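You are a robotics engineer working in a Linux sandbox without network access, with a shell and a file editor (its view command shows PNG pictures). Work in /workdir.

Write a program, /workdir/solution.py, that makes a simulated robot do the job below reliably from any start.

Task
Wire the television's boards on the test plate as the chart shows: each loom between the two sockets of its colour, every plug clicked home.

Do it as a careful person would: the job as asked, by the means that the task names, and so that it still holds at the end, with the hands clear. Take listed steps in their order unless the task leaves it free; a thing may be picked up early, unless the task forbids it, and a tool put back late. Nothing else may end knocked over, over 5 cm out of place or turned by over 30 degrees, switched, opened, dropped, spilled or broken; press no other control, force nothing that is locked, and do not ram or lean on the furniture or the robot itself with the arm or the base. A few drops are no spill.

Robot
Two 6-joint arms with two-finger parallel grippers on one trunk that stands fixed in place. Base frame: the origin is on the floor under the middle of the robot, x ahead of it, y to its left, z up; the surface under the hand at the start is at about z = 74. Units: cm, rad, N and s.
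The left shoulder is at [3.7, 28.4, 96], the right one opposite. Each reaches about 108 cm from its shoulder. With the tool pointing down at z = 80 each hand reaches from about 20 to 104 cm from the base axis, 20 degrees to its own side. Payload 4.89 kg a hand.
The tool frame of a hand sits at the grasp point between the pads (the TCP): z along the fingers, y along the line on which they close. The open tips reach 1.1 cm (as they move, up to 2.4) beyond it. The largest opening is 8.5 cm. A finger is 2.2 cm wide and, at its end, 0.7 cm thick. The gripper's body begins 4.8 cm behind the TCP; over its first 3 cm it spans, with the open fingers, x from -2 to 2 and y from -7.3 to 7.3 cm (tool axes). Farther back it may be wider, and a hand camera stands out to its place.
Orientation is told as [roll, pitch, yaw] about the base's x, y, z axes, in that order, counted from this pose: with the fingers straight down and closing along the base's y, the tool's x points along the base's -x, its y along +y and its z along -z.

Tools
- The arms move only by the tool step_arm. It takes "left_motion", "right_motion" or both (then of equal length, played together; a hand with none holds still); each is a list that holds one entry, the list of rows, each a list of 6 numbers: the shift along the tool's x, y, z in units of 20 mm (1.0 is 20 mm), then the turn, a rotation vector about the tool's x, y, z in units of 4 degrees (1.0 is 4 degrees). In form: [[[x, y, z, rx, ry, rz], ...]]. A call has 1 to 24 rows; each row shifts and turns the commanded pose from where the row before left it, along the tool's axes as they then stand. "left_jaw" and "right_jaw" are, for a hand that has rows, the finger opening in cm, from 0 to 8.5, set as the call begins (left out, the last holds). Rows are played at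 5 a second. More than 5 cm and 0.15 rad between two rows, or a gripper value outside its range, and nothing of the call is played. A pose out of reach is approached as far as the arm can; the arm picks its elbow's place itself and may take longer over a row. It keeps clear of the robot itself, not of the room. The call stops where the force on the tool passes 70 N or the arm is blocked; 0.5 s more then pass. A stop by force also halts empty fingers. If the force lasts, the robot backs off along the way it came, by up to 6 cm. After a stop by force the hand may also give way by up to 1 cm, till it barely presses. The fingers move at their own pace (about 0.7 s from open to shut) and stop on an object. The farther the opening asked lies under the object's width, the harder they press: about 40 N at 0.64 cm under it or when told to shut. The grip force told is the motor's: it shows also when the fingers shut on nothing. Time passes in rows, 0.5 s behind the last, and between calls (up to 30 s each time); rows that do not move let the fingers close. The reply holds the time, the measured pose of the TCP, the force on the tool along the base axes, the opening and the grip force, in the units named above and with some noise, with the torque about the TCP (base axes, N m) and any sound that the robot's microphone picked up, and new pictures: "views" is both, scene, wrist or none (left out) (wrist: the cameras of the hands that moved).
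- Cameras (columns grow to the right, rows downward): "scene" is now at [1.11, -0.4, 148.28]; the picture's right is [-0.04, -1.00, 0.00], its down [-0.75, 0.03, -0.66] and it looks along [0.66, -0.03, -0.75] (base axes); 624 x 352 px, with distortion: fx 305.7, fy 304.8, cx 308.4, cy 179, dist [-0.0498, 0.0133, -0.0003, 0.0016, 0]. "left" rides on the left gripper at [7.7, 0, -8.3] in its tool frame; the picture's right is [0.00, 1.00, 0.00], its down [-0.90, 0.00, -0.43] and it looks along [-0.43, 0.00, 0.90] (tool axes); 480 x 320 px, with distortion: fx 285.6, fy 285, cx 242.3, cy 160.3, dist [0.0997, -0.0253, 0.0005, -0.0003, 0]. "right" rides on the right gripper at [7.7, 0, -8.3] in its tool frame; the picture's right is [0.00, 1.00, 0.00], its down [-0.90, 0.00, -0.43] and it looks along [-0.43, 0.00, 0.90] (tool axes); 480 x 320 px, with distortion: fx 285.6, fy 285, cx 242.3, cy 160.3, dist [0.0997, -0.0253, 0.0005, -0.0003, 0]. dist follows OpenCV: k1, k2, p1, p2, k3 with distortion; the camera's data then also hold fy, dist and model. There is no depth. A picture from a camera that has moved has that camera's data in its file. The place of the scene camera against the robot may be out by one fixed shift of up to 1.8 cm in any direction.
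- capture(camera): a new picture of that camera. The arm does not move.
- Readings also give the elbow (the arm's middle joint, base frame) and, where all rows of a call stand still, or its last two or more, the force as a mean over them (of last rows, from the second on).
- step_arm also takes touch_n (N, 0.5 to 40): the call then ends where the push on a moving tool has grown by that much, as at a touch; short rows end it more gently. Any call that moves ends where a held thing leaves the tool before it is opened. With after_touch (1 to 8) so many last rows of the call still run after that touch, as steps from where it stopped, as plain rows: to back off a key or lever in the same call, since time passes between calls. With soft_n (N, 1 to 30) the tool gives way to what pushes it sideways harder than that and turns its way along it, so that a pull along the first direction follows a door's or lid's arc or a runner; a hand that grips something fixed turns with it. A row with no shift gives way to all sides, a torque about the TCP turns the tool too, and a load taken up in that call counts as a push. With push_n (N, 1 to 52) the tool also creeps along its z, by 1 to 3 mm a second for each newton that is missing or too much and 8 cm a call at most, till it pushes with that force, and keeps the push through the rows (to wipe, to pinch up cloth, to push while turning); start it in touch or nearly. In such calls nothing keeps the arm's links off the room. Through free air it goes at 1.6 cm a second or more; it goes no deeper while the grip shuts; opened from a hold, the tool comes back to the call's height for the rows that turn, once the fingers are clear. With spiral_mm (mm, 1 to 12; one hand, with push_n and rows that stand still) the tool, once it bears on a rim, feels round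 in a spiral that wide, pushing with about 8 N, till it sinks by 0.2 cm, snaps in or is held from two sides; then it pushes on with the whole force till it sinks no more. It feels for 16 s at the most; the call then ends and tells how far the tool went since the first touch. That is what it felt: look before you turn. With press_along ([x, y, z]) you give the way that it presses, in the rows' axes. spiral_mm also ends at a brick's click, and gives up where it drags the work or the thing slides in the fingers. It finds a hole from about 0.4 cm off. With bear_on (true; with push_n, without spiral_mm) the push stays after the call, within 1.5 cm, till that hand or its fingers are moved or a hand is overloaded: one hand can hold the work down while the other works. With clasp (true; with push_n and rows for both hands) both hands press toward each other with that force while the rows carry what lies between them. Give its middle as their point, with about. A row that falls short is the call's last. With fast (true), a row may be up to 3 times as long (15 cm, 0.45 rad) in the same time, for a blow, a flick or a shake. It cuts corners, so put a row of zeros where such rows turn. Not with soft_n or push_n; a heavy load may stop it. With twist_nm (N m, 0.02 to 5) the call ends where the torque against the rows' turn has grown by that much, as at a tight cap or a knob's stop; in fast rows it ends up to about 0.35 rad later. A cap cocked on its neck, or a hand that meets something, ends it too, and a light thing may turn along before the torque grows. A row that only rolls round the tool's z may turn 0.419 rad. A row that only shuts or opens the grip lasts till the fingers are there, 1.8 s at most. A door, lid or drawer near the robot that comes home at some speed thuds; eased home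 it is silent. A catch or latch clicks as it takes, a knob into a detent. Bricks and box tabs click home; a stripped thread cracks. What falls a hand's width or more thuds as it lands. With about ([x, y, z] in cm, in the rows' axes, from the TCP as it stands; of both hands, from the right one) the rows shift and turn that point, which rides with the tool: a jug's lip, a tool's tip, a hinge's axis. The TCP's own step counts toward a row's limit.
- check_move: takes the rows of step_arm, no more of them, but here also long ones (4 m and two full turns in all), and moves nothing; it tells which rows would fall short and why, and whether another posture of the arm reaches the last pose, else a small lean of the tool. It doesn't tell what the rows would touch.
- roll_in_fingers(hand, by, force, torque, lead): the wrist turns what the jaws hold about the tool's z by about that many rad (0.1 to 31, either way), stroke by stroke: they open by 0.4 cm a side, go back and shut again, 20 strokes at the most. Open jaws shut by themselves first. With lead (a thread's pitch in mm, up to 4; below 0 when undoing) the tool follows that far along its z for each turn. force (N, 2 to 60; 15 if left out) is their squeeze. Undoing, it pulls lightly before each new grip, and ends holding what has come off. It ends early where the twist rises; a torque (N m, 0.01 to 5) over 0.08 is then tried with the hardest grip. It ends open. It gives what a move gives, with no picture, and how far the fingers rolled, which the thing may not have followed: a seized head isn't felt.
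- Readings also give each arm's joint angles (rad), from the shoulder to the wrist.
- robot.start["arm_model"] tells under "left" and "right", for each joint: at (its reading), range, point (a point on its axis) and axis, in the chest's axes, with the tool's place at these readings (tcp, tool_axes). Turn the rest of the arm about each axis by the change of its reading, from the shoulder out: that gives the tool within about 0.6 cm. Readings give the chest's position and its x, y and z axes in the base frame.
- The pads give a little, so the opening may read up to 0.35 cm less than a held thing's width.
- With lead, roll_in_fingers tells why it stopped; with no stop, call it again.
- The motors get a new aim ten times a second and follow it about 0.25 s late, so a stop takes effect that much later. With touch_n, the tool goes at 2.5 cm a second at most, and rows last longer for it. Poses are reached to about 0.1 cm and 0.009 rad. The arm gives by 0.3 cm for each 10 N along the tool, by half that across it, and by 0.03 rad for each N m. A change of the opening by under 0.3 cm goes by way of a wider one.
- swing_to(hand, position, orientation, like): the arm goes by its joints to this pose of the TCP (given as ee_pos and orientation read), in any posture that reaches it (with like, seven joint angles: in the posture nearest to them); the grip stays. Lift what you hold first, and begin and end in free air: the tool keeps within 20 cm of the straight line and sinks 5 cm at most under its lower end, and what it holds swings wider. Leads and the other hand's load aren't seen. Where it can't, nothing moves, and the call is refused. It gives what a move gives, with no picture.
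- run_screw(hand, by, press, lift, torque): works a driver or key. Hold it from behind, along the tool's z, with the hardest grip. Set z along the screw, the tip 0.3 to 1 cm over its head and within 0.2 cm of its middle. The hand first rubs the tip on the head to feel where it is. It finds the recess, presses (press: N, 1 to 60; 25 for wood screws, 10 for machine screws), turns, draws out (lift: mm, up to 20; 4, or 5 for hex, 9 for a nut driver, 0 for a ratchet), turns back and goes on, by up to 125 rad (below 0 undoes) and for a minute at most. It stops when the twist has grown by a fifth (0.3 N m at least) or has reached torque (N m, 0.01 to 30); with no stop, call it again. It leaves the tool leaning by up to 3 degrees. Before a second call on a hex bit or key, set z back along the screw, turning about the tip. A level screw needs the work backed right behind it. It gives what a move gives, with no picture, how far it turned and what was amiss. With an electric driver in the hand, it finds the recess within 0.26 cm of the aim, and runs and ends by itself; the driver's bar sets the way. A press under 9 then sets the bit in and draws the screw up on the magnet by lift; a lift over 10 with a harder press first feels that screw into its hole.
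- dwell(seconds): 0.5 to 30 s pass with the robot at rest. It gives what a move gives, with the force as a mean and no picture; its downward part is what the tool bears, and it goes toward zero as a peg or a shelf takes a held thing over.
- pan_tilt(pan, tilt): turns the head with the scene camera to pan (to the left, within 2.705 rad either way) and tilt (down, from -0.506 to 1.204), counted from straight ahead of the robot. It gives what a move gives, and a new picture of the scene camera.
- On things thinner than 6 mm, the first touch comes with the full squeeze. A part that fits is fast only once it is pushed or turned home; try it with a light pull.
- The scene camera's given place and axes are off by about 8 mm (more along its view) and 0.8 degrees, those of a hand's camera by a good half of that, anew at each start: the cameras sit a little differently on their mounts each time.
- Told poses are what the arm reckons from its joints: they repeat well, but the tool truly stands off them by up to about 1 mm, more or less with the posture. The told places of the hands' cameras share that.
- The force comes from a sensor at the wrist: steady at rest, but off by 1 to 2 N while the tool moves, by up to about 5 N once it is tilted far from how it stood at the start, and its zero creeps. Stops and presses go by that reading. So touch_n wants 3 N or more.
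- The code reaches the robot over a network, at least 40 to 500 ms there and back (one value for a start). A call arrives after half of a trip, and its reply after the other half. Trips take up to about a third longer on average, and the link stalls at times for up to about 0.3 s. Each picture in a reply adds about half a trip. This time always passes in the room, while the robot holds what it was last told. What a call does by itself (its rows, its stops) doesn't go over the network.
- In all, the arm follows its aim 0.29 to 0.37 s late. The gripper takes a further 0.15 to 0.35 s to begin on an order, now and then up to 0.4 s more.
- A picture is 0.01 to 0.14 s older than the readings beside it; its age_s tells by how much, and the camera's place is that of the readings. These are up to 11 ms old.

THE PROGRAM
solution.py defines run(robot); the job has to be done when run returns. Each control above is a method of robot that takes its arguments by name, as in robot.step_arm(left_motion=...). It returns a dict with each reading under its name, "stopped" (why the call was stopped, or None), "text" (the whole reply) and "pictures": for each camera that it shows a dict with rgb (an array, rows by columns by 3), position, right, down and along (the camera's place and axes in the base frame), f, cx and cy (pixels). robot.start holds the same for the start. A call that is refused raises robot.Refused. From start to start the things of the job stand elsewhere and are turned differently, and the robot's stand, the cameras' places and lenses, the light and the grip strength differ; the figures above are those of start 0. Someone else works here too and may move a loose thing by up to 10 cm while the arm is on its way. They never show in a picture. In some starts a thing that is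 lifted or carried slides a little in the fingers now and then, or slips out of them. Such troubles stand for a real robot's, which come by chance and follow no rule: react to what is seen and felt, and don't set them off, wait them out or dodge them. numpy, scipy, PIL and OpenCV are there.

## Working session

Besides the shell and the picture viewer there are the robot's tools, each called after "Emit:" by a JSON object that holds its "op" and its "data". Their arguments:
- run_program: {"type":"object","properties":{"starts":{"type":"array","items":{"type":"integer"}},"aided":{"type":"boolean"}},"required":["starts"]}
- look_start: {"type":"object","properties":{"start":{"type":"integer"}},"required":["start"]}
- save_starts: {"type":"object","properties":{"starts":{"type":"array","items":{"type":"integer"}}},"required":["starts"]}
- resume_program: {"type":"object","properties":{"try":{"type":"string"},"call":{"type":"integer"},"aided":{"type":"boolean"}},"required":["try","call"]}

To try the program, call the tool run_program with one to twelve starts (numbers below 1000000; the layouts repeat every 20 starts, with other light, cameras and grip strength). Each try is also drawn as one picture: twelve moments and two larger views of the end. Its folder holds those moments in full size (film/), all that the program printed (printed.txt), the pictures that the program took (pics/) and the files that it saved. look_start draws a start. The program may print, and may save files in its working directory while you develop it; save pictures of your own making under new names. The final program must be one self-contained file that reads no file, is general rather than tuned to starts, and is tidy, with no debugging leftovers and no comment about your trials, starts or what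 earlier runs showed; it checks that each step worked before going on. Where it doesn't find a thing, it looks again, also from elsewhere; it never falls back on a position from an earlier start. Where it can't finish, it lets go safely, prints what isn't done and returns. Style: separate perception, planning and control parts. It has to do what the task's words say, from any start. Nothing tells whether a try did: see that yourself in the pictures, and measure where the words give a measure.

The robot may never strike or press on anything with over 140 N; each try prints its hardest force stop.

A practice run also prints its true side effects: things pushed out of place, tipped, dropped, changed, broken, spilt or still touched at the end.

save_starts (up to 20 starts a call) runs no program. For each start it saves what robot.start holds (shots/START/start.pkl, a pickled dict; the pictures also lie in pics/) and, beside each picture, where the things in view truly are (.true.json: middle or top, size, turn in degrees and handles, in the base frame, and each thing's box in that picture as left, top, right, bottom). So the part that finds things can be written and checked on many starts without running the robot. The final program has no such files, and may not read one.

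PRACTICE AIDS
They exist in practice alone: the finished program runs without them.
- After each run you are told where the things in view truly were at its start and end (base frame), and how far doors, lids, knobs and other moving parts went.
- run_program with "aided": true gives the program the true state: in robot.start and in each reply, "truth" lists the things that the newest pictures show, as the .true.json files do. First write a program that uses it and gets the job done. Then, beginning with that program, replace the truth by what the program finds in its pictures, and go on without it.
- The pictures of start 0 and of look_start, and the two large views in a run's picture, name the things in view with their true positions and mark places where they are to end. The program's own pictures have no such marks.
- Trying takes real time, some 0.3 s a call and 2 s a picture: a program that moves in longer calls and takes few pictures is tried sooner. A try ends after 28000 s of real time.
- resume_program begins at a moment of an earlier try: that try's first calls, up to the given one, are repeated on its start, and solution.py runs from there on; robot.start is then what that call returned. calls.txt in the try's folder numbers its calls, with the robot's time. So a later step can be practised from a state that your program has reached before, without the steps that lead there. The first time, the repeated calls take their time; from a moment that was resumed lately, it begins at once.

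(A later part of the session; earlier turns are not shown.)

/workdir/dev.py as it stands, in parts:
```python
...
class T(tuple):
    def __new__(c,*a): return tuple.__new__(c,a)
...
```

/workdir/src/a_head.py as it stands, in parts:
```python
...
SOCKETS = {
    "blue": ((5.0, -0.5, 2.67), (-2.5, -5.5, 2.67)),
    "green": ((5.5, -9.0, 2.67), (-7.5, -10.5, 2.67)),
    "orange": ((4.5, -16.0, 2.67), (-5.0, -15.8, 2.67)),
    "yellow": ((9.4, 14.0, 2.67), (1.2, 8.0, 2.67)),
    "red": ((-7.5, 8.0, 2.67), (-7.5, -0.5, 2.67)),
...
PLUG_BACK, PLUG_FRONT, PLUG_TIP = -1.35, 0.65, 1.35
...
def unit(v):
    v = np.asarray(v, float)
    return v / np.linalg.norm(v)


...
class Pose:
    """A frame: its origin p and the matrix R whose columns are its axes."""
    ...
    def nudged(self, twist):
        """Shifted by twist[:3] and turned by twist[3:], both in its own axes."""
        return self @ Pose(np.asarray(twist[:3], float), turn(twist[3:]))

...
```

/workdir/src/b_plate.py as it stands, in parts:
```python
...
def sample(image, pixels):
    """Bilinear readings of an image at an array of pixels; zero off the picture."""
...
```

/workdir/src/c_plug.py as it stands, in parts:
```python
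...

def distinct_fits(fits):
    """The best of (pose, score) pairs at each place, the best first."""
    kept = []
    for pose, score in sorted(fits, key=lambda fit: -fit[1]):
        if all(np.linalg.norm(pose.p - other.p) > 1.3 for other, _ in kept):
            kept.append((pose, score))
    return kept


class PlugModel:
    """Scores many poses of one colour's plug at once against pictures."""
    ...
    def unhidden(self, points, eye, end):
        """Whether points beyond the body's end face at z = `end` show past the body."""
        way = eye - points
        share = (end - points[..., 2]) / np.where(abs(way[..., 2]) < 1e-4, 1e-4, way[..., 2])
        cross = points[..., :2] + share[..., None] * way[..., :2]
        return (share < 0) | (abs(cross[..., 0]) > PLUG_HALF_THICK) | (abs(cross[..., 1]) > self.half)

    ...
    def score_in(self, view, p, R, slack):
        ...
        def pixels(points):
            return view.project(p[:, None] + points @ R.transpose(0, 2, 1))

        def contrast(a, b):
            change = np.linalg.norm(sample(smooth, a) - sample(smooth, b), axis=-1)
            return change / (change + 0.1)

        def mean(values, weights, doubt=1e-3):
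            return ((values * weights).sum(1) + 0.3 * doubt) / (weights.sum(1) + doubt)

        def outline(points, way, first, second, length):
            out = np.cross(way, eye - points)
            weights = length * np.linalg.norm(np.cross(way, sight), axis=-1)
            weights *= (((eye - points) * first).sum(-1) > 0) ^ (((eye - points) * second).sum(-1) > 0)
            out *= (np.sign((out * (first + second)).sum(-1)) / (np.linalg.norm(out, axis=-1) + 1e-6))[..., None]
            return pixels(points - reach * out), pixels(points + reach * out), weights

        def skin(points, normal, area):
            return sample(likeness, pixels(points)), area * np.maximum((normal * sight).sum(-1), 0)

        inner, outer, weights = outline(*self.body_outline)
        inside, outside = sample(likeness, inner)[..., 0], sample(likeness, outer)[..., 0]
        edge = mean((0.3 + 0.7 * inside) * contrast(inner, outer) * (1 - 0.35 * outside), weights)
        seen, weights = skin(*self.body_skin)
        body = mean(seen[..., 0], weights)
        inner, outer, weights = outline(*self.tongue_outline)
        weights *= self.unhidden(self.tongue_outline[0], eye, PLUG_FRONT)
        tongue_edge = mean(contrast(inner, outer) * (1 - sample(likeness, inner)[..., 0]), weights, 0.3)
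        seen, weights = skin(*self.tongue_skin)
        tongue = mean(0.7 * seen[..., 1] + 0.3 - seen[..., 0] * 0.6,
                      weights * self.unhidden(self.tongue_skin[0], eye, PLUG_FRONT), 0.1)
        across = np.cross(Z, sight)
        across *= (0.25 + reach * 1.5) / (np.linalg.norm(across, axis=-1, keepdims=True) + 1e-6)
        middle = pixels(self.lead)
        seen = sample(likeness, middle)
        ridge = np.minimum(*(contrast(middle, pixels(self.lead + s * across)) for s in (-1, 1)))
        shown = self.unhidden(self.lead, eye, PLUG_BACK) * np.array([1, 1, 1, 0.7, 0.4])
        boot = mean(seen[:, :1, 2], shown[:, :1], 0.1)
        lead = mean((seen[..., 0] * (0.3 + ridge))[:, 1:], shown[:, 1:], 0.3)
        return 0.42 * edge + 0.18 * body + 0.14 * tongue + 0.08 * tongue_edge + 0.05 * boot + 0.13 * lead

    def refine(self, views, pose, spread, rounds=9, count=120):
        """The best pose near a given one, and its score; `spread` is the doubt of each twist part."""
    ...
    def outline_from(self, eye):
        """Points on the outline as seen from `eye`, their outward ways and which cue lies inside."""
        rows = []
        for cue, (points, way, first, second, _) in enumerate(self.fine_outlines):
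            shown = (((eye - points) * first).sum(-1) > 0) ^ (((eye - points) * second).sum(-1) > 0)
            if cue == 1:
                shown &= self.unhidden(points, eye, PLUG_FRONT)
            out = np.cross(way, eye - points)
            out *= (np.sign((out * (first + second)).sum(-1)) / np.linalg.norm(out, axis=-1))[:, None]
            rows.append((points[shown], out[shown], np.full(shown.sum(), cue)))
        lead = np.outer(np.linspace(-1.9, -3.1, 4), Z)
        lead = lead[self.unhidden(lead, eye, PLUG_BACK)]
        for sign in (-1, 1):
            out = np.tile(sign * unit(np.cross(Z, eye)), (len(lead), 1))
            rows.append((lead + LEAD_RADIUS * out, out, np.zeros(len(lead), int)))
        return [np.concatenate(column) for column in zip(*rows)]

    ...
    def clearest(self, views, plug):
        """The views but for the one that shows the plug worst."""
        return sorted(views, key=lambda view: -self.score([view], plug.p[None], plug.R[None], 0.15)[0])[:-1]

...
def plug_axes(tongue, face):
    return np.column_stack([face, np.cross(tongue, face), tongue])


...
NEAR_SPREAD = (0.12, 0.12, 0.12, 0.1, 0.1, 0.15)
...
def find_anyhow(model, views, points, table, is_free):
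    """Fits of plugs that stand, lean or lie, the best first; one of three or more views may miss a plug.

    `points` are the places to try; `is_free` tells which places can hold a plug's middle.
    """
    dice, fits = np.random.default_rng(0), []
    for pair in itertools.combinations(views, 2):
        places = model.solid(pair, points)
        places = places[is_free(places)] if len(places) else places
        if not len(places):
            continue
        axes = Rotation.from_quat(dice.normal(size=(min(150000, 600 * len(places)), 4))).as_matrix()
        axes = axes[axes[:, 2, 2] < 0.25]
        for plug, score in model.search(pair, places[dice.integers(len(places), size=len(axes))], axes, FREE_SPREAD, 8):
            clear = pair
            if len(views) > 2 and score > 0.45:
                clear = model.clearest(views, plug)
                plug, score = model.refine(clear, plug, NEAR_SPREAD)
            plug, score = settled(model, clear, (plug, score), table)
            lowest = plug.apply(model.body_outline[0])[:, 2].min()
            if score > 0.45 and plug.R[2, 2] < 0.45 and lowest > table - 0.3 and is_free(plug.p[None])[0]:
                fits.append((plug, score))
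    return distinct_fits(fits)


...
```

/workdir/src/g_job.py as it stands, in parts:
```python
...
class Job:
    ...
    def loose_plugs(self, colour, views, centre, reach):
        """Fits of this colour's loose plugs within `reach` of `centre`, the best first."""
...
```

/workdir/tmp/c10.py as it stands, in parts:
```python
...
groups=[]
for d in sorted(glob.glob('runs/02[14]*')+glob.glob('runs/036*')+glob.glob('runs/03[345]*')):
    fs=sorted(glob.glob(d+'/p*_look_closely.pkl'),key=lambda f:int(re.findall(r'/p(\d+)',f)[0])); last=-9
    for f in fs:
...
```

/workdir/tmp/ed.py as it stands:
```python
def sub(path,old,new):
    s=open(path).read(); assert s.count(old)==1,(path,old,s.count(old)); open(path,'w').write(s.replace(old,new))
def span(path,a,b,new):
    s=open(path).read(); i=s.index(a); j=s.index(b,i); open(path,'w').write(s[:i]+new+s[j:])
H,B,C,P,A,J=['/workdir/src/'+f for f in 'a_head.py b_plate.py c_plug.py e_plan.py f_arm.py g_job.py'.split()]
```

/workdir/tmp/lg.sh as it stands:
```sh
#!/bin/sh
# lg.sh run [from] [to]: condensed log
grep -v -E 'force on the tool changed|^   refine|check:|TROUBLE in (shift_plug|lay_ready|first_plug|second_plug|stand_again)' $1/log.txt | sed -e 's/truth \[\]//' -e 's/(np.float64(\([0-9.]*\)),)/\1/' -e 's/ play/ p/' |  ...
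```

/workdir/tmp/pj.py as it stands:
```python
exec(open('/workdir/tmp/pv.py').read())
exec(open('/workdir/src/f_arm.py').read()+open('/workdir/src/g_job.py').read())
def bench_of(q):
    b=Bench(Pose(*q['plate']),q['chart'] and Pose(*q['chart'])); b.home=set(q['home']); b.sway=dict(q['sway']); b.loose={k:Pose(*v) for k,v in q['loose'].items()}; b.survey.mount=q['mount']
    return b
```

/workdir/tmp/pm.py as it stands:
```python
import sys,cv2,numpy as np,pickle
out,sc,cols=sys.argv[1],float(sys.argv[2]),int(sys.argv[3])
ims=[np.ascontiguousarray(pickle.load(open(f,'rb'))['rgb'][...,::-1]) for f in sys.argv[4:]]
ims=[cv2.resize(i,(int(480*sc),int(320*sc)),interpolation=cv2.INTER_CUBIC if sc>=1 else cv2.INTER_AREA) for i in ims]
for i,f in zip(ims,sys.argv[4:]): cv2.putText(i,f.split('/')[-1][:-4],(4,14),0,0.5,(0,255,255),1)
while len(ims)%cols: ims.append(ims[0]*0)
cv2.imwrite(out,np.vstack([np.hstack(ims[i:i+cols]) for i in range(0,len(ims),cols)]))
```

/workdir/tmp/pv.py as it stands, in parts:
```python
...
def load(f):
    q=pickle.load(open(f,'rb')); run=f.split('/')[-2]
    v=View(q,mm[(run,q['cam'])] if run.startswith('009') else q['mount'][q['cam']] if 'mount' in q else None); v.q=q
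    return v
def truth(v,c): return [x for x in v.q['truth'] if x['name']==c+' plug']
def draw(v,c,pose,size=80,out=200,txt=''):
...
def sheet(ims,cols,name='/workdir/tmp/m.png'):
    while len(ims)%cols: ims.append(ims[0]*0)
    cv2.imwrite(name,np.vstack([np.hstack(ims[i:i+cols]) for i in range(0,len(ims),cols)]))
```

Emit:
{"op": "resume_program", "data": {"try": "036_start30", "call": 96, "aided": true}}

```text
start 30: the program ran to its end; ended at 199 s after 7 calls; force stops 0; side effects: green loom a is still touched; green loom is still touched; picture: runs/040_start30/film.png
truly, at the start (base frame, cm): red loom middle [44.7, 17.5, 74.3]; red plug middle [47.1, 9.2, 74.5], turned -44.0 degrees; red plug middle [51.0, 11.6, 74.5], turned -107.0 degrees; yellow loom middle [86.9, 29.9, 74.3]; yellow plug middle [83.3, 22.1, 74.5], turned 49.0 degrees; yellow plug middle [87.8, 21.3, 74.5], turned 97.0 degrees; blue loom middle [67.2, -34.2, 74.3]; blue plug middle [66.6, -25.6, 74.5], turned 72.0 degrees; blue plug middle [71.1, -26.5, 74.5], turned 91.0 degrees; green loom middle [48.1, -27.8, 74.3]; green plug middle [50.2, -19.5, 74.5], turned -101.0 degrees; green plug middle [54.2, -21.8, 74.5], turned -133.0 degrees; orange loom middle [74.3, -33.1, 74.3]; orange plug middle [76.2, -24.8, 74.5], turned -17.0 degrees; orange plug middle [80.3, -26.9, 74.5], turned -144.0 degrees
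truly, at the end (base frame, cm): red loom middle [44.7, 17.5, 74.3]; red plug middle [47.1, 9.2, 74.5], turned -44.0 degrees; red plug middle [51.0, 11.6, 74.5], turned -107.0 degrees; yellow loom middle [86.9, 29.9, 74.3]; yellow plug middle [83.3, 22.1, 74.5], turned 49.0 degrees; yellow plug middle [87.8, 21.3, 74.5], turned 97.0 degrees; blue loom middle [69.3, -2.1, 84.5]; blue plug middle [73.5, -1.5, 77.2], turned -179.0 degrees; blue plug middle [66.0, -6.5, 77.2], turned -179.0 degrees; green loom middle [74.5, -15.0, 85.1]; green plug middle [74.3, -18.9, 76.8], turned 179.0 degrees; green plug middle [74.0, -10.0, 77.3], turned 180.0 degrees; orange loom middle [74.3, -33.1, 74.3]; orange plug middle [76.2, -24.8, 74.5], turned -17.0 degrees; orange plug middle [80.3, -26.9, 74.5], turned -144.0 degrees; wiring chart middle [95.6, -8.5, 87.3], turned -83.0 degrees
```

```bash
cd /workdir && cat runs/040_start30/log.txt | cut -c1-200; python3 tmp/pm.py tmp/m.png 1 3 $(ls runs/040_start30/p*.pkl); sed -n 96,101p runs/036_start30/calls.txt
```

```text
G(slant70 at[0.25 0 -0.61] play0.65 c0.31)
[[5.74 -17.85 2.83] y-179 t2, [5.47 -8.95 3.33] y180 t1] [1.70 -1.60 0.40] [0 -0.01 0.06]
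1.51 [[5.74 -17.85 2.83] y179 t1, [5.47 -8.95 3.33] y180 t1] [1.30 -1.50 0.10]
1.51 [[5.74 -17.85 2.83] y179 t1, [5.47 -8.95 3.33] y180 t1] [1.60 -1.60 0.10]
real time 21 s
96 189.9 s capture
97 190.7 s check_move
98 192.6 s step_arm
99 194.4 s step_arm
100 196.9 s step_arm
101 199.1 s step_arm
```

View /workdir/tmp/m.png

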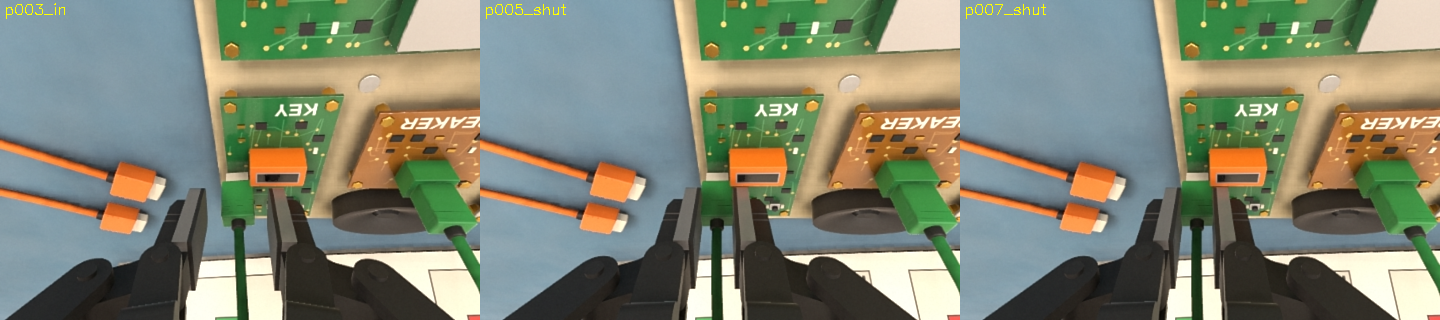

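```bash
cd /workdir && tmp/lg.sh runs/038_start31 | sed -n '/second_plug green/,+4p'; ls runs/038_start32/p{08,09,10,11,13}?_g_* | sed 's/.*\///' | tr '\n' ' '; cat > tmp/c12.py <<'E'
exec(open('tmp/pj.py').read())
M=PlugModel('green'); ims=[]
for g,p,a,n in ((('p087','p090','p093'),[3.25,-17.31,3.43],[-0.42,-0.01,-0.91],[-0.87,0.28,0.40]),(('p102','p105','p108'),[3.08,-17.33,3.53],[-0.49,-0.05,-0.87],[-0.15,-0.98,0.14]),(('p117','p120'),[2.54,-17.12,2.65],[-0.69,-0.04,-0.72],[0.10,-0.99,-0.04])):
    vs=[load(glob.glob('runs/038_start32/%s*'%f)[0]) for f in g]; P=Pose(*vs[0].q['plate'])
    pose=P@Pose(np.array(p),Rotation.from_matrix(plug_axes(unit(a),unit(n))).as_matrix())
    for use in (vs[:2],vs):
        R=[M.refine(use,pose.nudged([0,0,0,0,0,np.radians(d)]),NEAR_SPREAD) for d in (0,30,60,90,120,150)]
        print(g,len(use),[(round(s,3),round(np.degrees(np.arctan2(q.R[1,0],q.R[0,0]/abs(q.R[2,2])))%180)) for q,s in R])
    best=max(R,key=lambda r:r[1])[0]
    ims+=[draw(v,'green',q,64,230) for q in (pose,best) for v in (vs+vs)[:3]]
sheet(ims,6)
E
python3 tmp/c12.py
```

```text
[85] second_plug green
[85] look_closely right green [71.16 -22.38 76.83]
   look_closely -> [P([3.38 -17.28 3.41] a[-0.53 -0.03 -0.85] n[0.77 0.39 -0.50]) [. .]]
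[95] close_on right P([3.46 -17.28 3.36] a[-0.49 -0.03 -0.87] n[-0.84 -0.24 0.49]) G(slant55 at[0.25 0 -0.07] p0.65 c0.06)
   opening 1.52 off [0.05 -0.07 -0.02]
p080_g_plug_in.pkl p087_g_look_closely.pkl p090_g_look_closely.pkl p093_g_second_plug.pkl p102_g_look_closely.pkl p105_g_look_closely.pkl p108_g_second_plug.pkl p117_g_look_closely.pkl p133_g_look_closely.pkl p136_g_look_closely.pkl p139_g_second_plug.pkl ('p087', 'p090', 'p093') 2 [(0.714, 152), (0.717, 145), (0.715, 94), (0.715, 79), (0.716, 30), (0.716, 30)]
('p087', 'p090', 'p093') 3 [(0.67, 164), (0.662, 164), (0.637, 96), (0.639, 96), (0.663, 26), (0.676, 12)]
('p102', 'p105', 'p108') 2 [(0.716, 80), (0.714, 31), (0.713, 31), (0.711, 147), (0.717, 146), (0.716, 80)]
('p102', 'p105', 'p108') 3 [(0.64, 80), (0.646, 31), (0.651, 31), (0.67, 172), (0.655, 165), (0.639, 81)]
('p117', 'p120') 2 [(0.738, 98), (0.736, 98), (0.722, 28), (0.721, 28), (0.717, 142), (0.718, 142)]
('p117', 'p120') 2 [(0.738, 98), (0.736, 98), (0.722, 28), (0.721, 28), (0.717, 142), (0.718, 142)]
```

View /workdir/tmp/m.png

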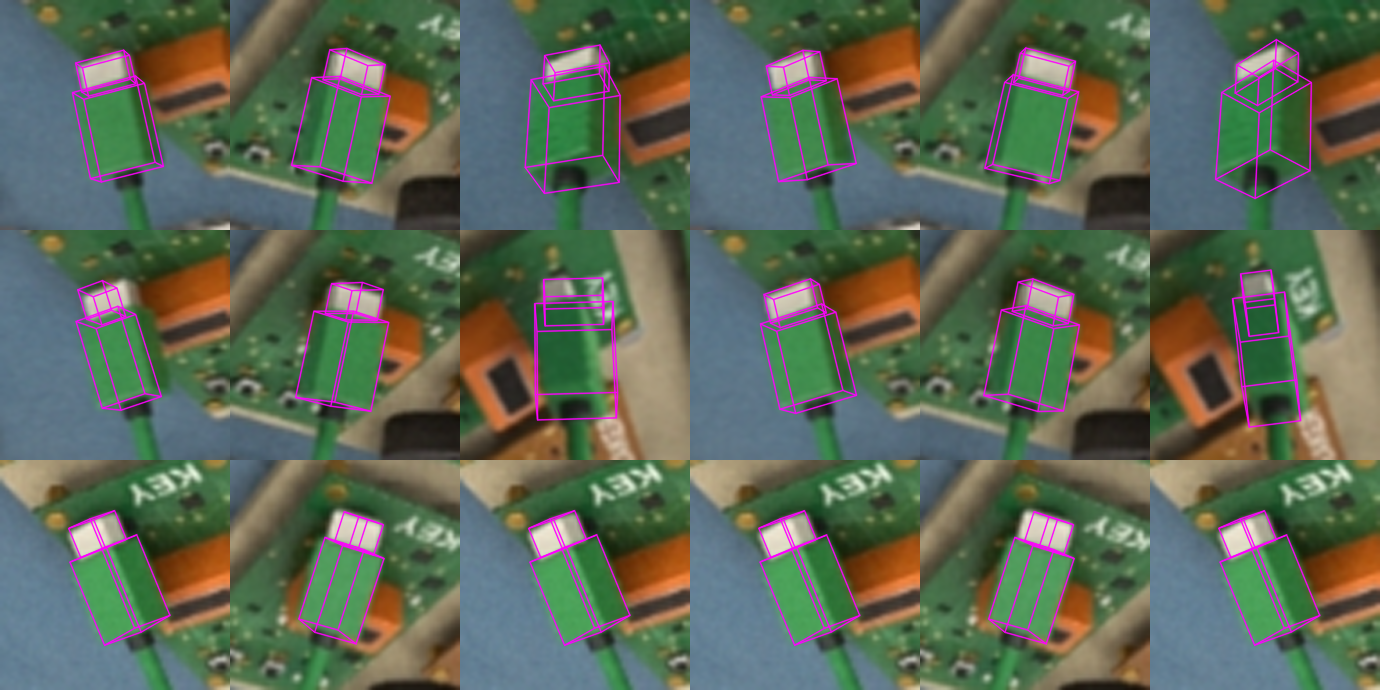

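```bash
cd /workdir && cp src/c_plug.py tmp/c_plug_before.py && cat > tmp/e1.py <<'E'
exec(open('tmp/ed.py').read())
span(C,'        def outline(points, way, first, second, length):','        def skin(','''        def outline(points, way, first, second, length):
            """Pixels on both sides of a box's edges, and their weights as its outline and as its creases."""
            out = np.cross(way, eye - points)
            out *= (np.sign((out * (first + second)).sum(-1)) / (np.linalg.norm(out, axis=-1) + 1e-6))[..., None]
            weights = length * np.linalg.norm(np.cross(way, sight), axis=-1)
            rim, crease = edge_kinds(eye - points, first, second)
            return pixels(points - reach * out), pixels(points + reach * out), weights * rim, weights * crease

''')
sub(C,'''        inner, outer, weights = outline(*self.body_outline)
        inside, outside = sample(likeness, inner)[..., 0], sample(likeness, outer)[..., 0]
        edge = mean((0.3 + 0.7 * inside) * contrast(inner, outer) * (1 - 0.35 * outside), weights)
''','''        inner, outer, weights, crease_weights = outline(*self.body_outline)
        inside, outside, step = sample(likeness, inner)[..., 0], sample(likeness, outer)[..., 0], contrast(inner, outer)
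        edge = mean((0.3 + 0.7 * inside) * step * (1 - 0.35 * outside), weights)
        crease = mean(step * inside * outside, crease_weights, 0.7) - 0.3
''')
sub(C,'inner, outer, weights = outline(*self.tongue_outline)','inner, outer, weights, _ = outline(*self.tongue_outline)')
sub(C,'return 0.42 * edge + 0.18','return 0.42 * edge + 0.12 * crease + 0.18')
sub(C,'''def distinct_fits(''','''def edge_kinds(to_eye, first, second):
    """For edges between faces with these normals: whether each is on the outline, and how well it shows as a crease."""
    facing = [(to_eye * normal).sum(-1) / np.linalg.norm(to_eye, axis=-1) for normal in (first, second)]
    return (facing[0] > 0) ^ (facing[1] > 0), np.clip(4 * np.minimum(*facing) - 0.6, 0, 1)


def distinct_fits(''')
sub(C,'''            shown = (((eye - points) * first).sum(-1) > 0) ^ (((eye - points) * second).sum(-1) > 0)
            if cue == 1:
                shown &= self.unhidden(points, eye, PLUG_FRONT)
''','''            rim, crease = edge_kinds(eye - points, first, second)
            shown = rim & self.unhidden(points, eye, PLUG_FRONT) if cue else rim | (crease > 0.7)
''')
sub(C,'''            if len(views) > 2 and score > 0.45:
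                clear = model.clearest(views, plug)
                plug, score = model.refine(clear, plug, NEAR_SPREAD)
''','''            if score > 0.45:
                clear = model.clearest(views, plug) if len(views) > 2 else pair
                spun = (plug.nudged([0, 0, 0, 0, 0, k * math.pi / 4]) for k in range(4))
                plug, score = max((model.refine(clear, pose, NEAR_SPREAD) for pose in spun), key=lambda fit: fit[1])
''')
E
python3 tmp/e1.py; cat > tmp/c13.py <<'E'
import sys
src=open('tmp/pj.py').read()
if len(sys.argv)>1: src=src.replace("exec(open('/workdir/tmp/pv.py').read())","exec(open('/workdir/tmp/pv.py').read().replace('src/c_plug.py','%s'))"%sys.argv[1])
exec(src)
from multiprocessing import Pool
import re
cv2.setNumThreads(1)
groups=[]
for d in sorted(glob.glob('runs/02[14]*')+glob.glob('runs/038*')+glob.glob('runs/03[345]*')):
    fs=sorted(glob.glob(d+'/p*_look_closely.pkl')+glob.glob(d+'/p*_second_plug.pkl'),key=lambda f:int(re.findall(r'/p(\d+)',f)[0])); last=-9
    for f in fs:
        n=int(re.findall(r'/p(\d+)',f)[0])
        if n-last>5: groups.append([])
        groups[-1].append(f); last=n
groups=[g for g in groups if len(g)>2 and 'second' in g[-1] and ('038' not in g[0] or '_g_' in g[0])]
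def one(g):
    c=[c for c in SOCKETS if '_%s_'%c[0] in g[0]][0]
    vs=[load(f) for f in g]; job=Job.__new__(Job); b=job.bench=bench_of(vs[0].q); M=PlugModel(c); job.models={c:M}
    if c not in b.loose: return None
    t0=time.time()
    fits=job.loose_plugs(c,vs[:-1],b.loose[c].p,4)
    if not fits: return g[0],c,None
    p1,s1=fits[0]; p2,s2=M.refine(vs if len(vs)==3 else M.clearest(vs,p1),p1,NEAR_SPREAD)
    yaw=lambda q:(np.degrees(np.arctan2(-q.R[0,1],q.R[1,1]))+90)%180-90
    T=sorted(truth(vs[-1],c),key=lambda x:np.linalg.norm(x['centre']-p2.p))[0] if vs[-1].q.get('truth') else None
    return g[0],c,(s1,s2,yaw(p1),yaw(p2),T and (T['yaw']+90)%180-90,T and p2.p-T['centre'],T and T['tilt'],np.degrees(np.arccos(-p2.R[2,2])),time.time()-t0,[round(s,2) for _,s in fits[1:]])
with Pool(2) as p: R=[r for r in p.map(one,groups) if r]
for f,c,r in R:
    if r is None: print(f,'NONE')
    elif r[4] is None: print(f[5:22],'s %.2f %.2f yaw %.0f %.0f'%r[:4],r[9])
for c in SOCKETS:
    a=[r for f,k,r in R if k==c and r and r[4] is not None and r[6]<20]
    print(c,len(a),'score',np.percentile([r[0] for r in a],[0,50]),np.percentile([r[1] for r in a],[0,50]),'yaw err 2v',np.percentile([abs(r[2]-r[4]) for r in a],[50,100]),'3v',np.percentile([abs(r[3]-r[4]) for r in a],[50,100]),'pos rms',np.sqrt(np.mean([r[5]**2 for r in a],0)),'tilt',np.abs([r[7]-r[6] for r in a]).max().round(1),'t %.1f'%np.mean([r[8] for r in a]),'other',max([0]+[x for r in a for x in r[9]]))
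E
python3 tmp/c13.py tmp/c_plug_before.py; python3 tmp/c13.py
```

```text
038_start31/p088_ s 0.72 0.70 yaw 21 13 []
038_start32/p087_ s 0.72 0.67 yaw -31 -14 []
038_start32/p102_ s 0.72 0.64 yaw 77 77 []
038_start32/p133_ s 0.73 0.69 yaw -28 -13 []
038_start33/p104_ s 0.72 0.69 yaw -14 -10 []
038_start34/p088_ s 0.70 0.64 yaw 82 81 []
038_start34/p107_ s 0.72 0.70 yaw -15 -9 []
blue 9 score [0.57 0.6 ] [0.6  0.62] yaw err 2v [2.92 6.33] 3v [0.83 1.8 ] pos rms [0.11 0.06 0.06] tilt 3.1 t 1.3 other 0.52
green 10 score [0.56 0.64] [0.56 0.64] yaw err 2v [ 8.21 17.58] 3v [3.53 6.67] pos rms [0.08 0.08 0.05] tilt 2.1 t 1.2 other 0
orange 7 score [0.64 0.68] [0.66 0.69] yaw err 2v [1.11 2.2 ] 3v [0.8  4.21] pos rms [0.08 0.04 0.05] tilt 4.1 t 1.0 other 0
yellow 8 score [0.69 0.71] [0.7  0.71] yaw err 2v [0.65 1.91] 3v [1.14 3.05] pos rms [0.13 0.07 0.08] tilt 2.2 t 1.0 other 0
red 8 score [0.68 0.7 ] [0.69 0.71] yaw err 2v [1.46 2.49] 3v [0.94 2.52] pos rms [0.12 0.05 0.05] tilt 1.5 t 1.0 other 0
038_start31/p088_ s 0.72 0.71 yaw 11 12 []
038_start32/p087_ s 0.72 0.69 yaw 4 3 []
038_start32/p102_ s 0.71 0.67 yaw -29 1 []
038_start32/p133_ s 0.72 0.70 yaw -11 -11 []
038_start33/p104_ s 0.71 0.70 yaw -8 -8 []
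038_start34/p088_ s 0.69 0.66 yaw 10 8 []
038_start34/p107_ s 0.72 0.70 yaw -7 -7 []
blue 9 score [0.57 0.61] [0.6  0.63] yaw err 2v [1.14 1.55] 3v [0.79 1.26] pos rms [0.12 0.06 0.06] tilt 3.9 t 1.9 other 0.51
green 10 score [0.56 0.64] [0.53 0.64] yaw err 2v [3.24 5.96] 3v [1.92 3.85] pos rms [0.08 0.08 0.07] tilt 3.9 t 1.6 other 0
orange 7 score [0.65 0.69] [0.68 0.71] yaw err 2v [1.24 2.59] 3v [1.37 2.41] pos rms [0.09 0.04 0.05] tilt 5.1 t 1.4 other 0
yellow 8 score [0.7  0.73] [0.71 0.73] yaw err 2v [0.45 2.47] 3v [0.33 1.7 ] pos rms [0.13 0.07 0.09] tilt 4.3 t 1.4 other 0
red 8 score [0.69 0.72] [0.71 0.73] yaw err 2v [1.21 3.33] 3v [0.66 2.44] pos rms [0.12 0.06 0.07] tilt 2.8 t 1.5 other 0
```

```bash
cd /workdir && ls && wc -l src/*.py && cat build.sh && cat src/a_head.py src/b_plate.py
```

```text
am.py
body.py
body_collect.py
build.sh
dev.py
exp_common.py
lib0.py
pics
runs
shots
solution.py
src
src_v1
src_v2
start0
tmp
  108 src/a_head.py
  226 src/b_plate.py
  359 src/c_plug.py
  406 src/e_plan.py
  108 src/f_arm.py
  450 src/g_job.py
 1657 total
#!/bin/sh
# ./build.sh [extra files]: concatenates the sources
cd /workdir && cat src/*.py "$@" > solution.py && python -m pyflakes solution.py 2>/dev/null; python -c "import ast;ast.parse(open('/workdir/solution.py').read())"
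"""Wire the television's boards: five looms, ten plugs, each clicked into a socket of its colour.

The plugs lie flat and the sockets face up, so a plug is taken by its narrow sides with the
hand leaning over its lead, turned tongue-down and pressed home.  The loom's other plug is
stood on its tongue on the way, and is then fetched from there.

Parts: the workpieces' shapes, PERCEPTION, PLANNING, CONTROL, THE JOB.  Units: cm, rad, N.
"""
import contextlib
import functools
import itertools
import math
from dataclasses import dataclass

import cv2
import numpy as np
from scipy.optimize import least_squares
from scipy.spatial import cKDTree
from scipy.spatial.transform import Rotation

X, Y, Z = np.eye(3)
HANDS = ("left", "right")
TABLE_Z = 74.0

# The test plate in its own frame: origin on the table under its middle, axes as on the chart.
PLATE_HALF = (11.8, 19.0)
BOARD_Z = 1.45
GREEN_BOARDS = ((-11.0, -0.6, -18.3, 2.1), (1.3, 7.0, -4.5, 3.4), (0.9, 9.9, -18.5, -13.7))
BROWN_BOARDS = ((-11.0, 4.9, 4.8, 18.2), (1.8, 7.1, -12.1, -6.1))
# The plate itself and what stands on it, as x from, x to, y from, y to, top.
PLATE_PARTS = (
    (-PLATE_HALF[0], PLATE_HALF[0], -PLATE_HALF[1], PLATE_HALF[1], 0.5),
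    *((*board, BOARD_Z) for board in GREEN_BOARDS + BROWN_BOARDS),
    (8.1, 10.5, -4.2, 18.2, BOARD_Z), (8.9, 10.0, -2.0, 9.2, 1.8),              # backlight strip, its lamps
    (-3.0, -1.0, -13.2, -9.9, 2.25), (-8.3, -6.0, -6.6, -4.3, 1.6),             # tuner can, processor
    (1.6, 3.9, 13.0, 17.0, 3.2), (-4.1, -0.8, 12.9, 16.4, 3.5),                 # heat sink, transformer
    (-8.2, -6.2, 14.5, 16.5, 3.9), (-8.3, -7.3, 12.5, 13.5, 2.6), (-3.7, -2.7, 8.6, 11.1, 2.6),  # capacitors
    (7.6, 11.2, -12.7, -6.1, 2.1), (7.9, 9.2, -18.2, -14.4, 2.4),               # loudspeaker, keys
)
# Middles of the socket mouths.  The looms are wired in this order.
SOCKETS = {
    "blue": ((5.0, -0.5, 2.67), (-2.5, -5.5, 2.67)),
    "green": ((5.5, -9.0, 2.67), (-7.5, -10.5, 2.67)),
    "orange": ((4.5, -16.0, 2.67), (-5.0, -15.8, 2.67)),
    "yellow": ((9.4, 14.0, 2.67), (1.2, 8.0, 2.67)),
    "red": ((-7.5, 8.0, 2.67), (-7.5, -0.5, 2.67)),
}
SOCKET_HALF_THICK, SOCKET_WALL = 0.7, 0.2

# The chart leans back from its foot.
CHART_HALF_WIDTH, CHART_LENGTH, CHART_LEAN = 21.0, 29.7, math.radians(25)
CLOTH_COLOUR = "orange"

# A plug in its own frame: x out of its broad face, y across its width, z towards the tongue.
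PLUG_WIDTH = {"orange": 2.1, "green": 1.5, "blue": 2.8, "yellow": 1.8, "red": 2.4}
PLUG_HALF_THICK = 0.5
PLUG_BACK, PLUG_FRONT, PLUG_TIP = -1.35, 0.65, 1.35
LEAD_RADIUS, LEAD_LENGTH = 0.2, 26.0


def unit(v):
    v = np.asarray(v, float)
    return v / np.linalg.norm(v)


def turn(rotvec):
    return Rotation.from_rotvec(rotvec).as_matrix()


def rotvec_of(matrix):
    return Rotation.from_matrix(matrix).as_rotvec()


@dataclass(frozen=True)
class Pose:
    """A frame: its origin p and the matrix R whose columns are its axes."""
    p: np.ndarray
    R: np.ndarray

    def __matmul__(self, other):
        return Pose(self.p + self.R @ other.p, self.R @ other.R)

    def inverse(self):
        return Pose(-self.R.T @ self.p, self.R.T)

    def apply(self, points):
        return np.asarray(points, float) @ self.R.T + self.p

    def local(self, points):
        return (np.asarray(points, float) - self.p) @ self.R

    def shifted(self, by):
        return Pose(self.p + by, self.R)

    def nudged(self, twist):
        """Shifted by twist[:3] and turned by twist[3:], both in its own axes."""
        return self @ Pose(np.asarray(twist[:3], float), turn(twist[3:]))

    def towards(self, other, share):
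        spin = turn(share * rotvec_of(self.R.T @ other.R))
        return Pose(self.p + share * (other.p - self.p), self.R @ spin)

    def gap(self, other):
        """Distance and angle to another pose."""
        return (float(np.linalg.norm(other.p - self.p)),
                float(np.linalg.norm(rotvec_of(self.R.T @ other.R))))


# =============================================================================================
# PERCEPTION
# =============================================================================================

class View:
    """A picture with its camera; `mount` corrects the camera's told place, in its own axes."""

    def __init__(self, picture, mount=None):
        self.rgb = np.asarray(picture["rgb"], np.float32)
        axes = np.column_stack([picture["right"], picture["down"], picture["along"]])
        self.told = Pose(np.asarray(picture["position"], float), Rotation.from_matrix(axes).as_matrix())
        self.pose = self.told if mount is None else self.told.nudged(mount)
        self.focal = np.array([picture["f"], picture.get("fy", picture["f"])], float)
        self.centre = np.array([picture["cx"], picture["cy"]], float)
        self.dist = np.asarray(picture.get("dist", np.zeros(5)), float)
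        self.size = np.array(self.rgb.shape[1::-1])
        self.cues = {}

    def project(self, points, pose=None):
        """Pixels of base-frame points; those behind or far beside the lens land off the picture."""
        q = (pose or self.pose).local(points)
        depth = np.maximum(q[..., 2], 1e-3)
        x, y = q[..., 0] / depth, q[..., 1] / depth
        r2 = np.minimum(x * x + y * y, 1.6)
        k1, k2, p1, p2, k3 = self.dist
        gain = 1 + r2 * (k1 + r2 * (k2 + r2 * k3))
        x, y = np.clip(x, -3, 3), np.clip(y, -3, 3)
        u = x * gain + 2 * p1 * x * y + p2 * (r2 + 2 * x * x)
        v = y * gain + p1 * (r2 + 2 * y * y) + 2 * p2 * x * y
        return np.stack([u, v], -1) * self.focal + self.centre

    def rays(self, pixels):
        """Base-frame directions of the rays through pixels, scaled to a depth of one."""
        lens = np.array([[self.focal[0], 0, self.centre[0]], [0, self.focal[1], self.centre[1]], [0, 0, 1]])
        flat = cv2.undistortPoints(np.asarray(pixels, float).reshape(-1, 1, 2), lens, self.dist)[:, 0]
        return np.column_stack([flat, np.ones(len(flat))]) @ self.pose.R.T

    def shows(self, pixels, margin=0):
        return np.all((pixels >= margin) & (pixels <= self.size - 1 - margin), axis=-1)

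    def scale_at(self, point):
        """Pixels per cm at a point."""
        return self.focal[0] / max(self.pose.local(point)[2], 1.0)


def sample(image, pixels):
    """Bilinear readings of an image at an array of pixels; zero off the picture."""
    shape = pixels.shape[:-1]
    flat = pixels.reshape(-1, 2).astype(np.float32)
    count = len(flat)
    flat = np.concatenate([flat, np.zeros((-count % 1024, 2), np.float32)]).reshape(-1, 1024, 2)
    out = cv2.remap(image, flat, None, cv2.INTER_LINEAR, borderMode=cv2.BORDER_CONSTANT)
    return out.reshape((-1,) + image.shape[2:])[:count].reshape(shape + image.shape[2:])


def level_grid(frame, xs, ys, z=0.0):
    gx, gy = np.meshgrid(xs, ys, indexing="ij")
    return frame.apply(np.stack([gx, gy, np.full_like(gx, z)], -1))


def step_up(x):
    return 0.5 + 0.5 * np.tanh(x)


def colourness(rgb, colour):
    """How strongly pixels lean towards a loom's colour; about zero for white, grey and black."""
    r, g, b = rgb[..., 0], rgb[..., 1], rgb[..., 2]
    return {"red": r - g, "orange": r - b, "yellow": (r + g) / 2 - b,
            "green": g - (r + b) / 2, "blue": b - r}[colour]


def plate_pose(x, y, yaw, z=TABLE_Z):
    return Pose(np.array([x, y, z]), turn(yaw * Z))


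def beside_plate(plate, points, margin=0):
    return np.any(abs(plate.local(points)[..., :2]) > np.add(PLATE_HALF, margin), axis=-1)


def find_plate(view):
    """Rough pose of the plate, from the pattern of its green and brown boards; or None."""
    cell = 0.4
    xs, ys = np.arange(25, 125, cell), np.arange(-70, 70, cell)
    top = sample(view.rgb, view.project(level_grid(plate_pose(0, 0, 0), xs, ys, BOARD_Z)))
    r, g, b = np.moveaxis(top / (top.sum(-1, keepdims=True) + 40), -1, 0)
    seen = np.dstack([np.clip(g - np.maximum(r, b), 0, 0.08), np.clip(r - g - 0.03, 0, 0.08)])
    reach = np.arange(-26, 26.01, cell)
    best = (0.55, None)
    for yaw in np.radians(np.arange(-24, 25, 2)):
        at = level_grid(plate_pose(0, 0, -yaw), reach[22:-22], reach)
        pattern = np.zeros(at.shape[:2] + (2,), np.float32)
        for layer, boards in enumerate((GREEN_BOARDS, BROWN_BOARDS)):
            for x0, x1, y0, y1 in boards:
                pattern[(at[..., 0] > x0) & (at[..., 0] < x1) & (at[..., 1] > y0) & (at[..., 1] < y1), layer] = 1
        match = cv2.matchTemplate(seen.astype(np.float32), pattern, cv2.TM_CCOEFF_NORMED)
        i, j = np.unravel_index(np.argmax(match), match.shape)
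        if match[i, j] > best[0]:
            best = (match[i, j], plate_pose(xs[i] - reach[22], ys[j] - reach[0], yaw))
    return best[1]


def find_chart(view, plate):
    """The middle of the chart's foot as a pose in the plate's frame, or None."""
    cell = 0.3
    xs, ys = np.arange(9, 36, cell), np.arange(-52, 52, cell)
    pale = sample(cv2.GaussianBlur(view.rgb, (0, 0), 0.6).min(-1), view.project(level_grid(plate, xs, ys)))
    seen = step_up((pale / (np.percentile(pale, 92) + 1) - 0.75) / 0.08).astype(np.float32)
    deep, wide = np.arange(-6, 9, cell), np.arange(-27, 27, cell)
    best = (0.35, None)
    for yaw in np.radians(np.arange(-14, 15, 1)):
        x, y, _ = np.moveaxis(level_grid(plate_pose(0, 0, -yaw), deep, wide), -1, 0)
        sheet = (x > 0) & (x < 3) & (abs(y) < CHART_HALF_WIDTH)
        round_it = (x > -1.2) & (x < 3) & (abs(y) < CHART_HALF_WIDTH + 4) & ~sheet
        pattern = (sheet / sheet.sum() - round_it / round_it.sum()).astype(np.float32)
        match = cv2.matchTemplate(np.pad(seen, ((20, 0), (0, 0))), pattern, cv2.TM_CCORR)
        i, j = np.unravel_index(np.argmax(match), match.shape)
        if match[i, j] > best[0]:
            best = (match[i, j], plate_pose(xs[0] + (i - 20) * cell - deep[0], ys[j] - wide[0], yaw, 0.0))
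    return best[1]


def behind_chart(view, foot, points):
    """Which points the chart, whose drawn looms look much like real ones, hides from a view."""
    sheet = foot.nudged([0, 0, 0, 0, CHART_LEAN, 0])
    eye, points = sheet.local(view.pose.p), sheet.local(points)
    share = eye[0] / np.minimum(eye[0] - points[:, 0], -1e-6)
    _, aside, up = (eye + share[:, None] * (points - eye)).T
    return (0 < share) & (share < 1) & (abs(aside) < CHART_HALF_WIDTH) & (up < CHART_LENGTH)


def mouth_match(view, plate, colour, mouth, reach, cell):
    """Likeness to a socket's top (a coloured frame round a grey mouth) for shifts up to `reach`."""
    half_x, half_y = 0.40, PLUG_WIDTH[colour] / 2 - 0.07
    nx, ny, n = round((half_x + 0.2) / cell), round((half_y + 0.19) / cell), round(reach / cell)
    gx, gy = np.meshgrid(np.arange(-nx, nx + 1) * cell, np.arange(-ny, ny + 1) * cell, indexing="ij")
    soft = 0.9 / view.scale_at(plate.apply(mouth))
    pattern = -(1 + np.tanh((half_x - abs(gx)) / soft)) * (1 + np.tanh((half_y - abs(gy)) / soft))
    points = level_grid(plate, mouth[0] + np.arange(-nx - n, nx + n + 1) * cell,
                        mouth[1] + np.arange(-ny - n, ny + n + 1) * cell, mouth[2])
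    seen = sample(colourness(view.rgb, colour), view.project(points))
    seen = np.maximum(seen, 0).astype(np.float32)
    pattern = (pattern - pattern.mean()).astype(np.float32)
    depth = cv2.matchTemplate(seen, pattern, cv2.TM_CCORR) / np.sum(pattern ** 2) * 4
    return cv2.matchTemplate(seen, pattern, cv2.TM_CCOEFF_NORMED) * np.clip(depth / 20, 0, 1)


def all_sockets():
    return [(colour, k, np.array(mouth)) for colour, pair in SOCKETS.items() for k, mouth in enumerate(pair)]


def align_plate(view, plate, reach=4.0):
    """The plate shifted and turned to where its sockets show in a view from above."""
    cell = 0.1
    maps = [(mouth, cv2.dilate(np.maximum(mouth_match(view, plate, colour, mouth, reach + 1.5, cell), 0) ** 3,
                               np.ones((5, 5))))
            for colour, _, mouth in all_sockets()]
    n, rim = round(reach / cell), round(1.5 / cell)
    best = (-1, None)
    for yaw in np.radians(np.arange(-4, 4.1, 0.5)):
        total = 0
        for mouth, match in maps:
            i, j = rim + np.round((turn(yaw * Z) @ mouth - mouth)[:2] / cell).astype(int)
            total = total + match[i:i + 2 * n + 1, j:j + 2 * n + 1]
        total = cv2.blur(total, (3, 3))
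        i, j = np.unravel_index(np.argmax(total), total.shape)
        if total[i, j] > best[0]:
            best = (total[i, j], plate.nudged([(i - n) * cell, (j - n) * cell, 0, 0, 0, yaw]))
    return best[1]


def spot_mouths(view, plate, reach, wanted=None):
    """{(colour, index): pixel} of the empty socket mouths seen within `reach` of their places."""
    cell, found = 0.03, {}
    for colour, k, mouth in all_sockets():
        centre = plate.apply(mouth)
        scale = view.scale_at(centre)
        if (wanted is not None and (colour, k) not in wanted) or unit(view.pose.p - centre)[2] < 0.4:
            continue
        if not view.shows(view.project(centre), scale * (PLUG_WIDTH[colour] / 2 + 0.4)):
            continue
        match = mouth_match(view, plate, colour, mouth, reach, cell)
        i, j = np.unravel_index(np.argmax(match), match.shape)
        if match[i, j] < 0.75 or min(i, j) == 0 or max(i, j) == len(match) - 1:
            continue
        peak = [k0 + 0.5 * (a - c) / min(a - 2 * b + c, -1e-9)
                for k0, (a, b, c) in ((i, match[i - 1:i + 2, j]), (j, match[i, j - 1:j + 2]))]
        shift = (np.array(peak) - len(match) // 2) * cell
        found[colour, k] = view.project(plate.apply(mouth + np.append(shift, 0)))
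    return found


class Survey:
    """The plate's pose and the hand cameras' true mounts, fitted to all sightings of sockets."""

    def __init__(self, plate):
        self.plate = plate
        self.mount = {hand: np.zeros(6) for hand in HANDS}
        self.sightings = []

    def add(self, hand, view, mouths):
        if len(mouths) >= 2:
            places = np.array([SOCKETS[colour][k] for colour, k in mouths])
            self.sightings.append((hand, view, places, np.array(list(mouths.values()))))

    def count(self, hand):
        return sum(1 for sighting in self.sightings if sighting[0] == hand)

    def solve(self):
        """Refit; each view may stand a little off its told pose, as the arm does."""
        def misfit(x):
            plate = plate_pose(*x[:4])
            mounts = dict(zip(HANDS, x[4:16].reshape(2, 6)))
            out = [[(x[3] - TABLE_Z) / 0.15], x[4:16] / np.tile([0.5] * 3 + [0.01] * 3, 2) * 0.5]
            for (hand, view, places, pixels), slack in zip(self.sightings, x[16:].reshape(-1, 3)):
                camera = view.told.nudged(mounts[hand]).shifted(slack)
                out += [(view.project(plate.apply(places), camera) - pixels).ravel() / 0.4, slack / 0.05]
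            return np.concatenate(out)

        first = np.concatenate([self.plate.p[:2], [rotvec_of(self.plate.R)[2], self.plate.p[2]],
                                *self.mount.values(), np.zeros(3 * len(self.sightings))])
        x = least_squares(misfit, first, loss="soft_l1", x_scale="jac").x
        self.plate = plate_pose(*x[:4])
        self.mount = dict(zip(HANDS, x[4:16].reshape(2, 6)))
        self.residual = misfit(x)
```

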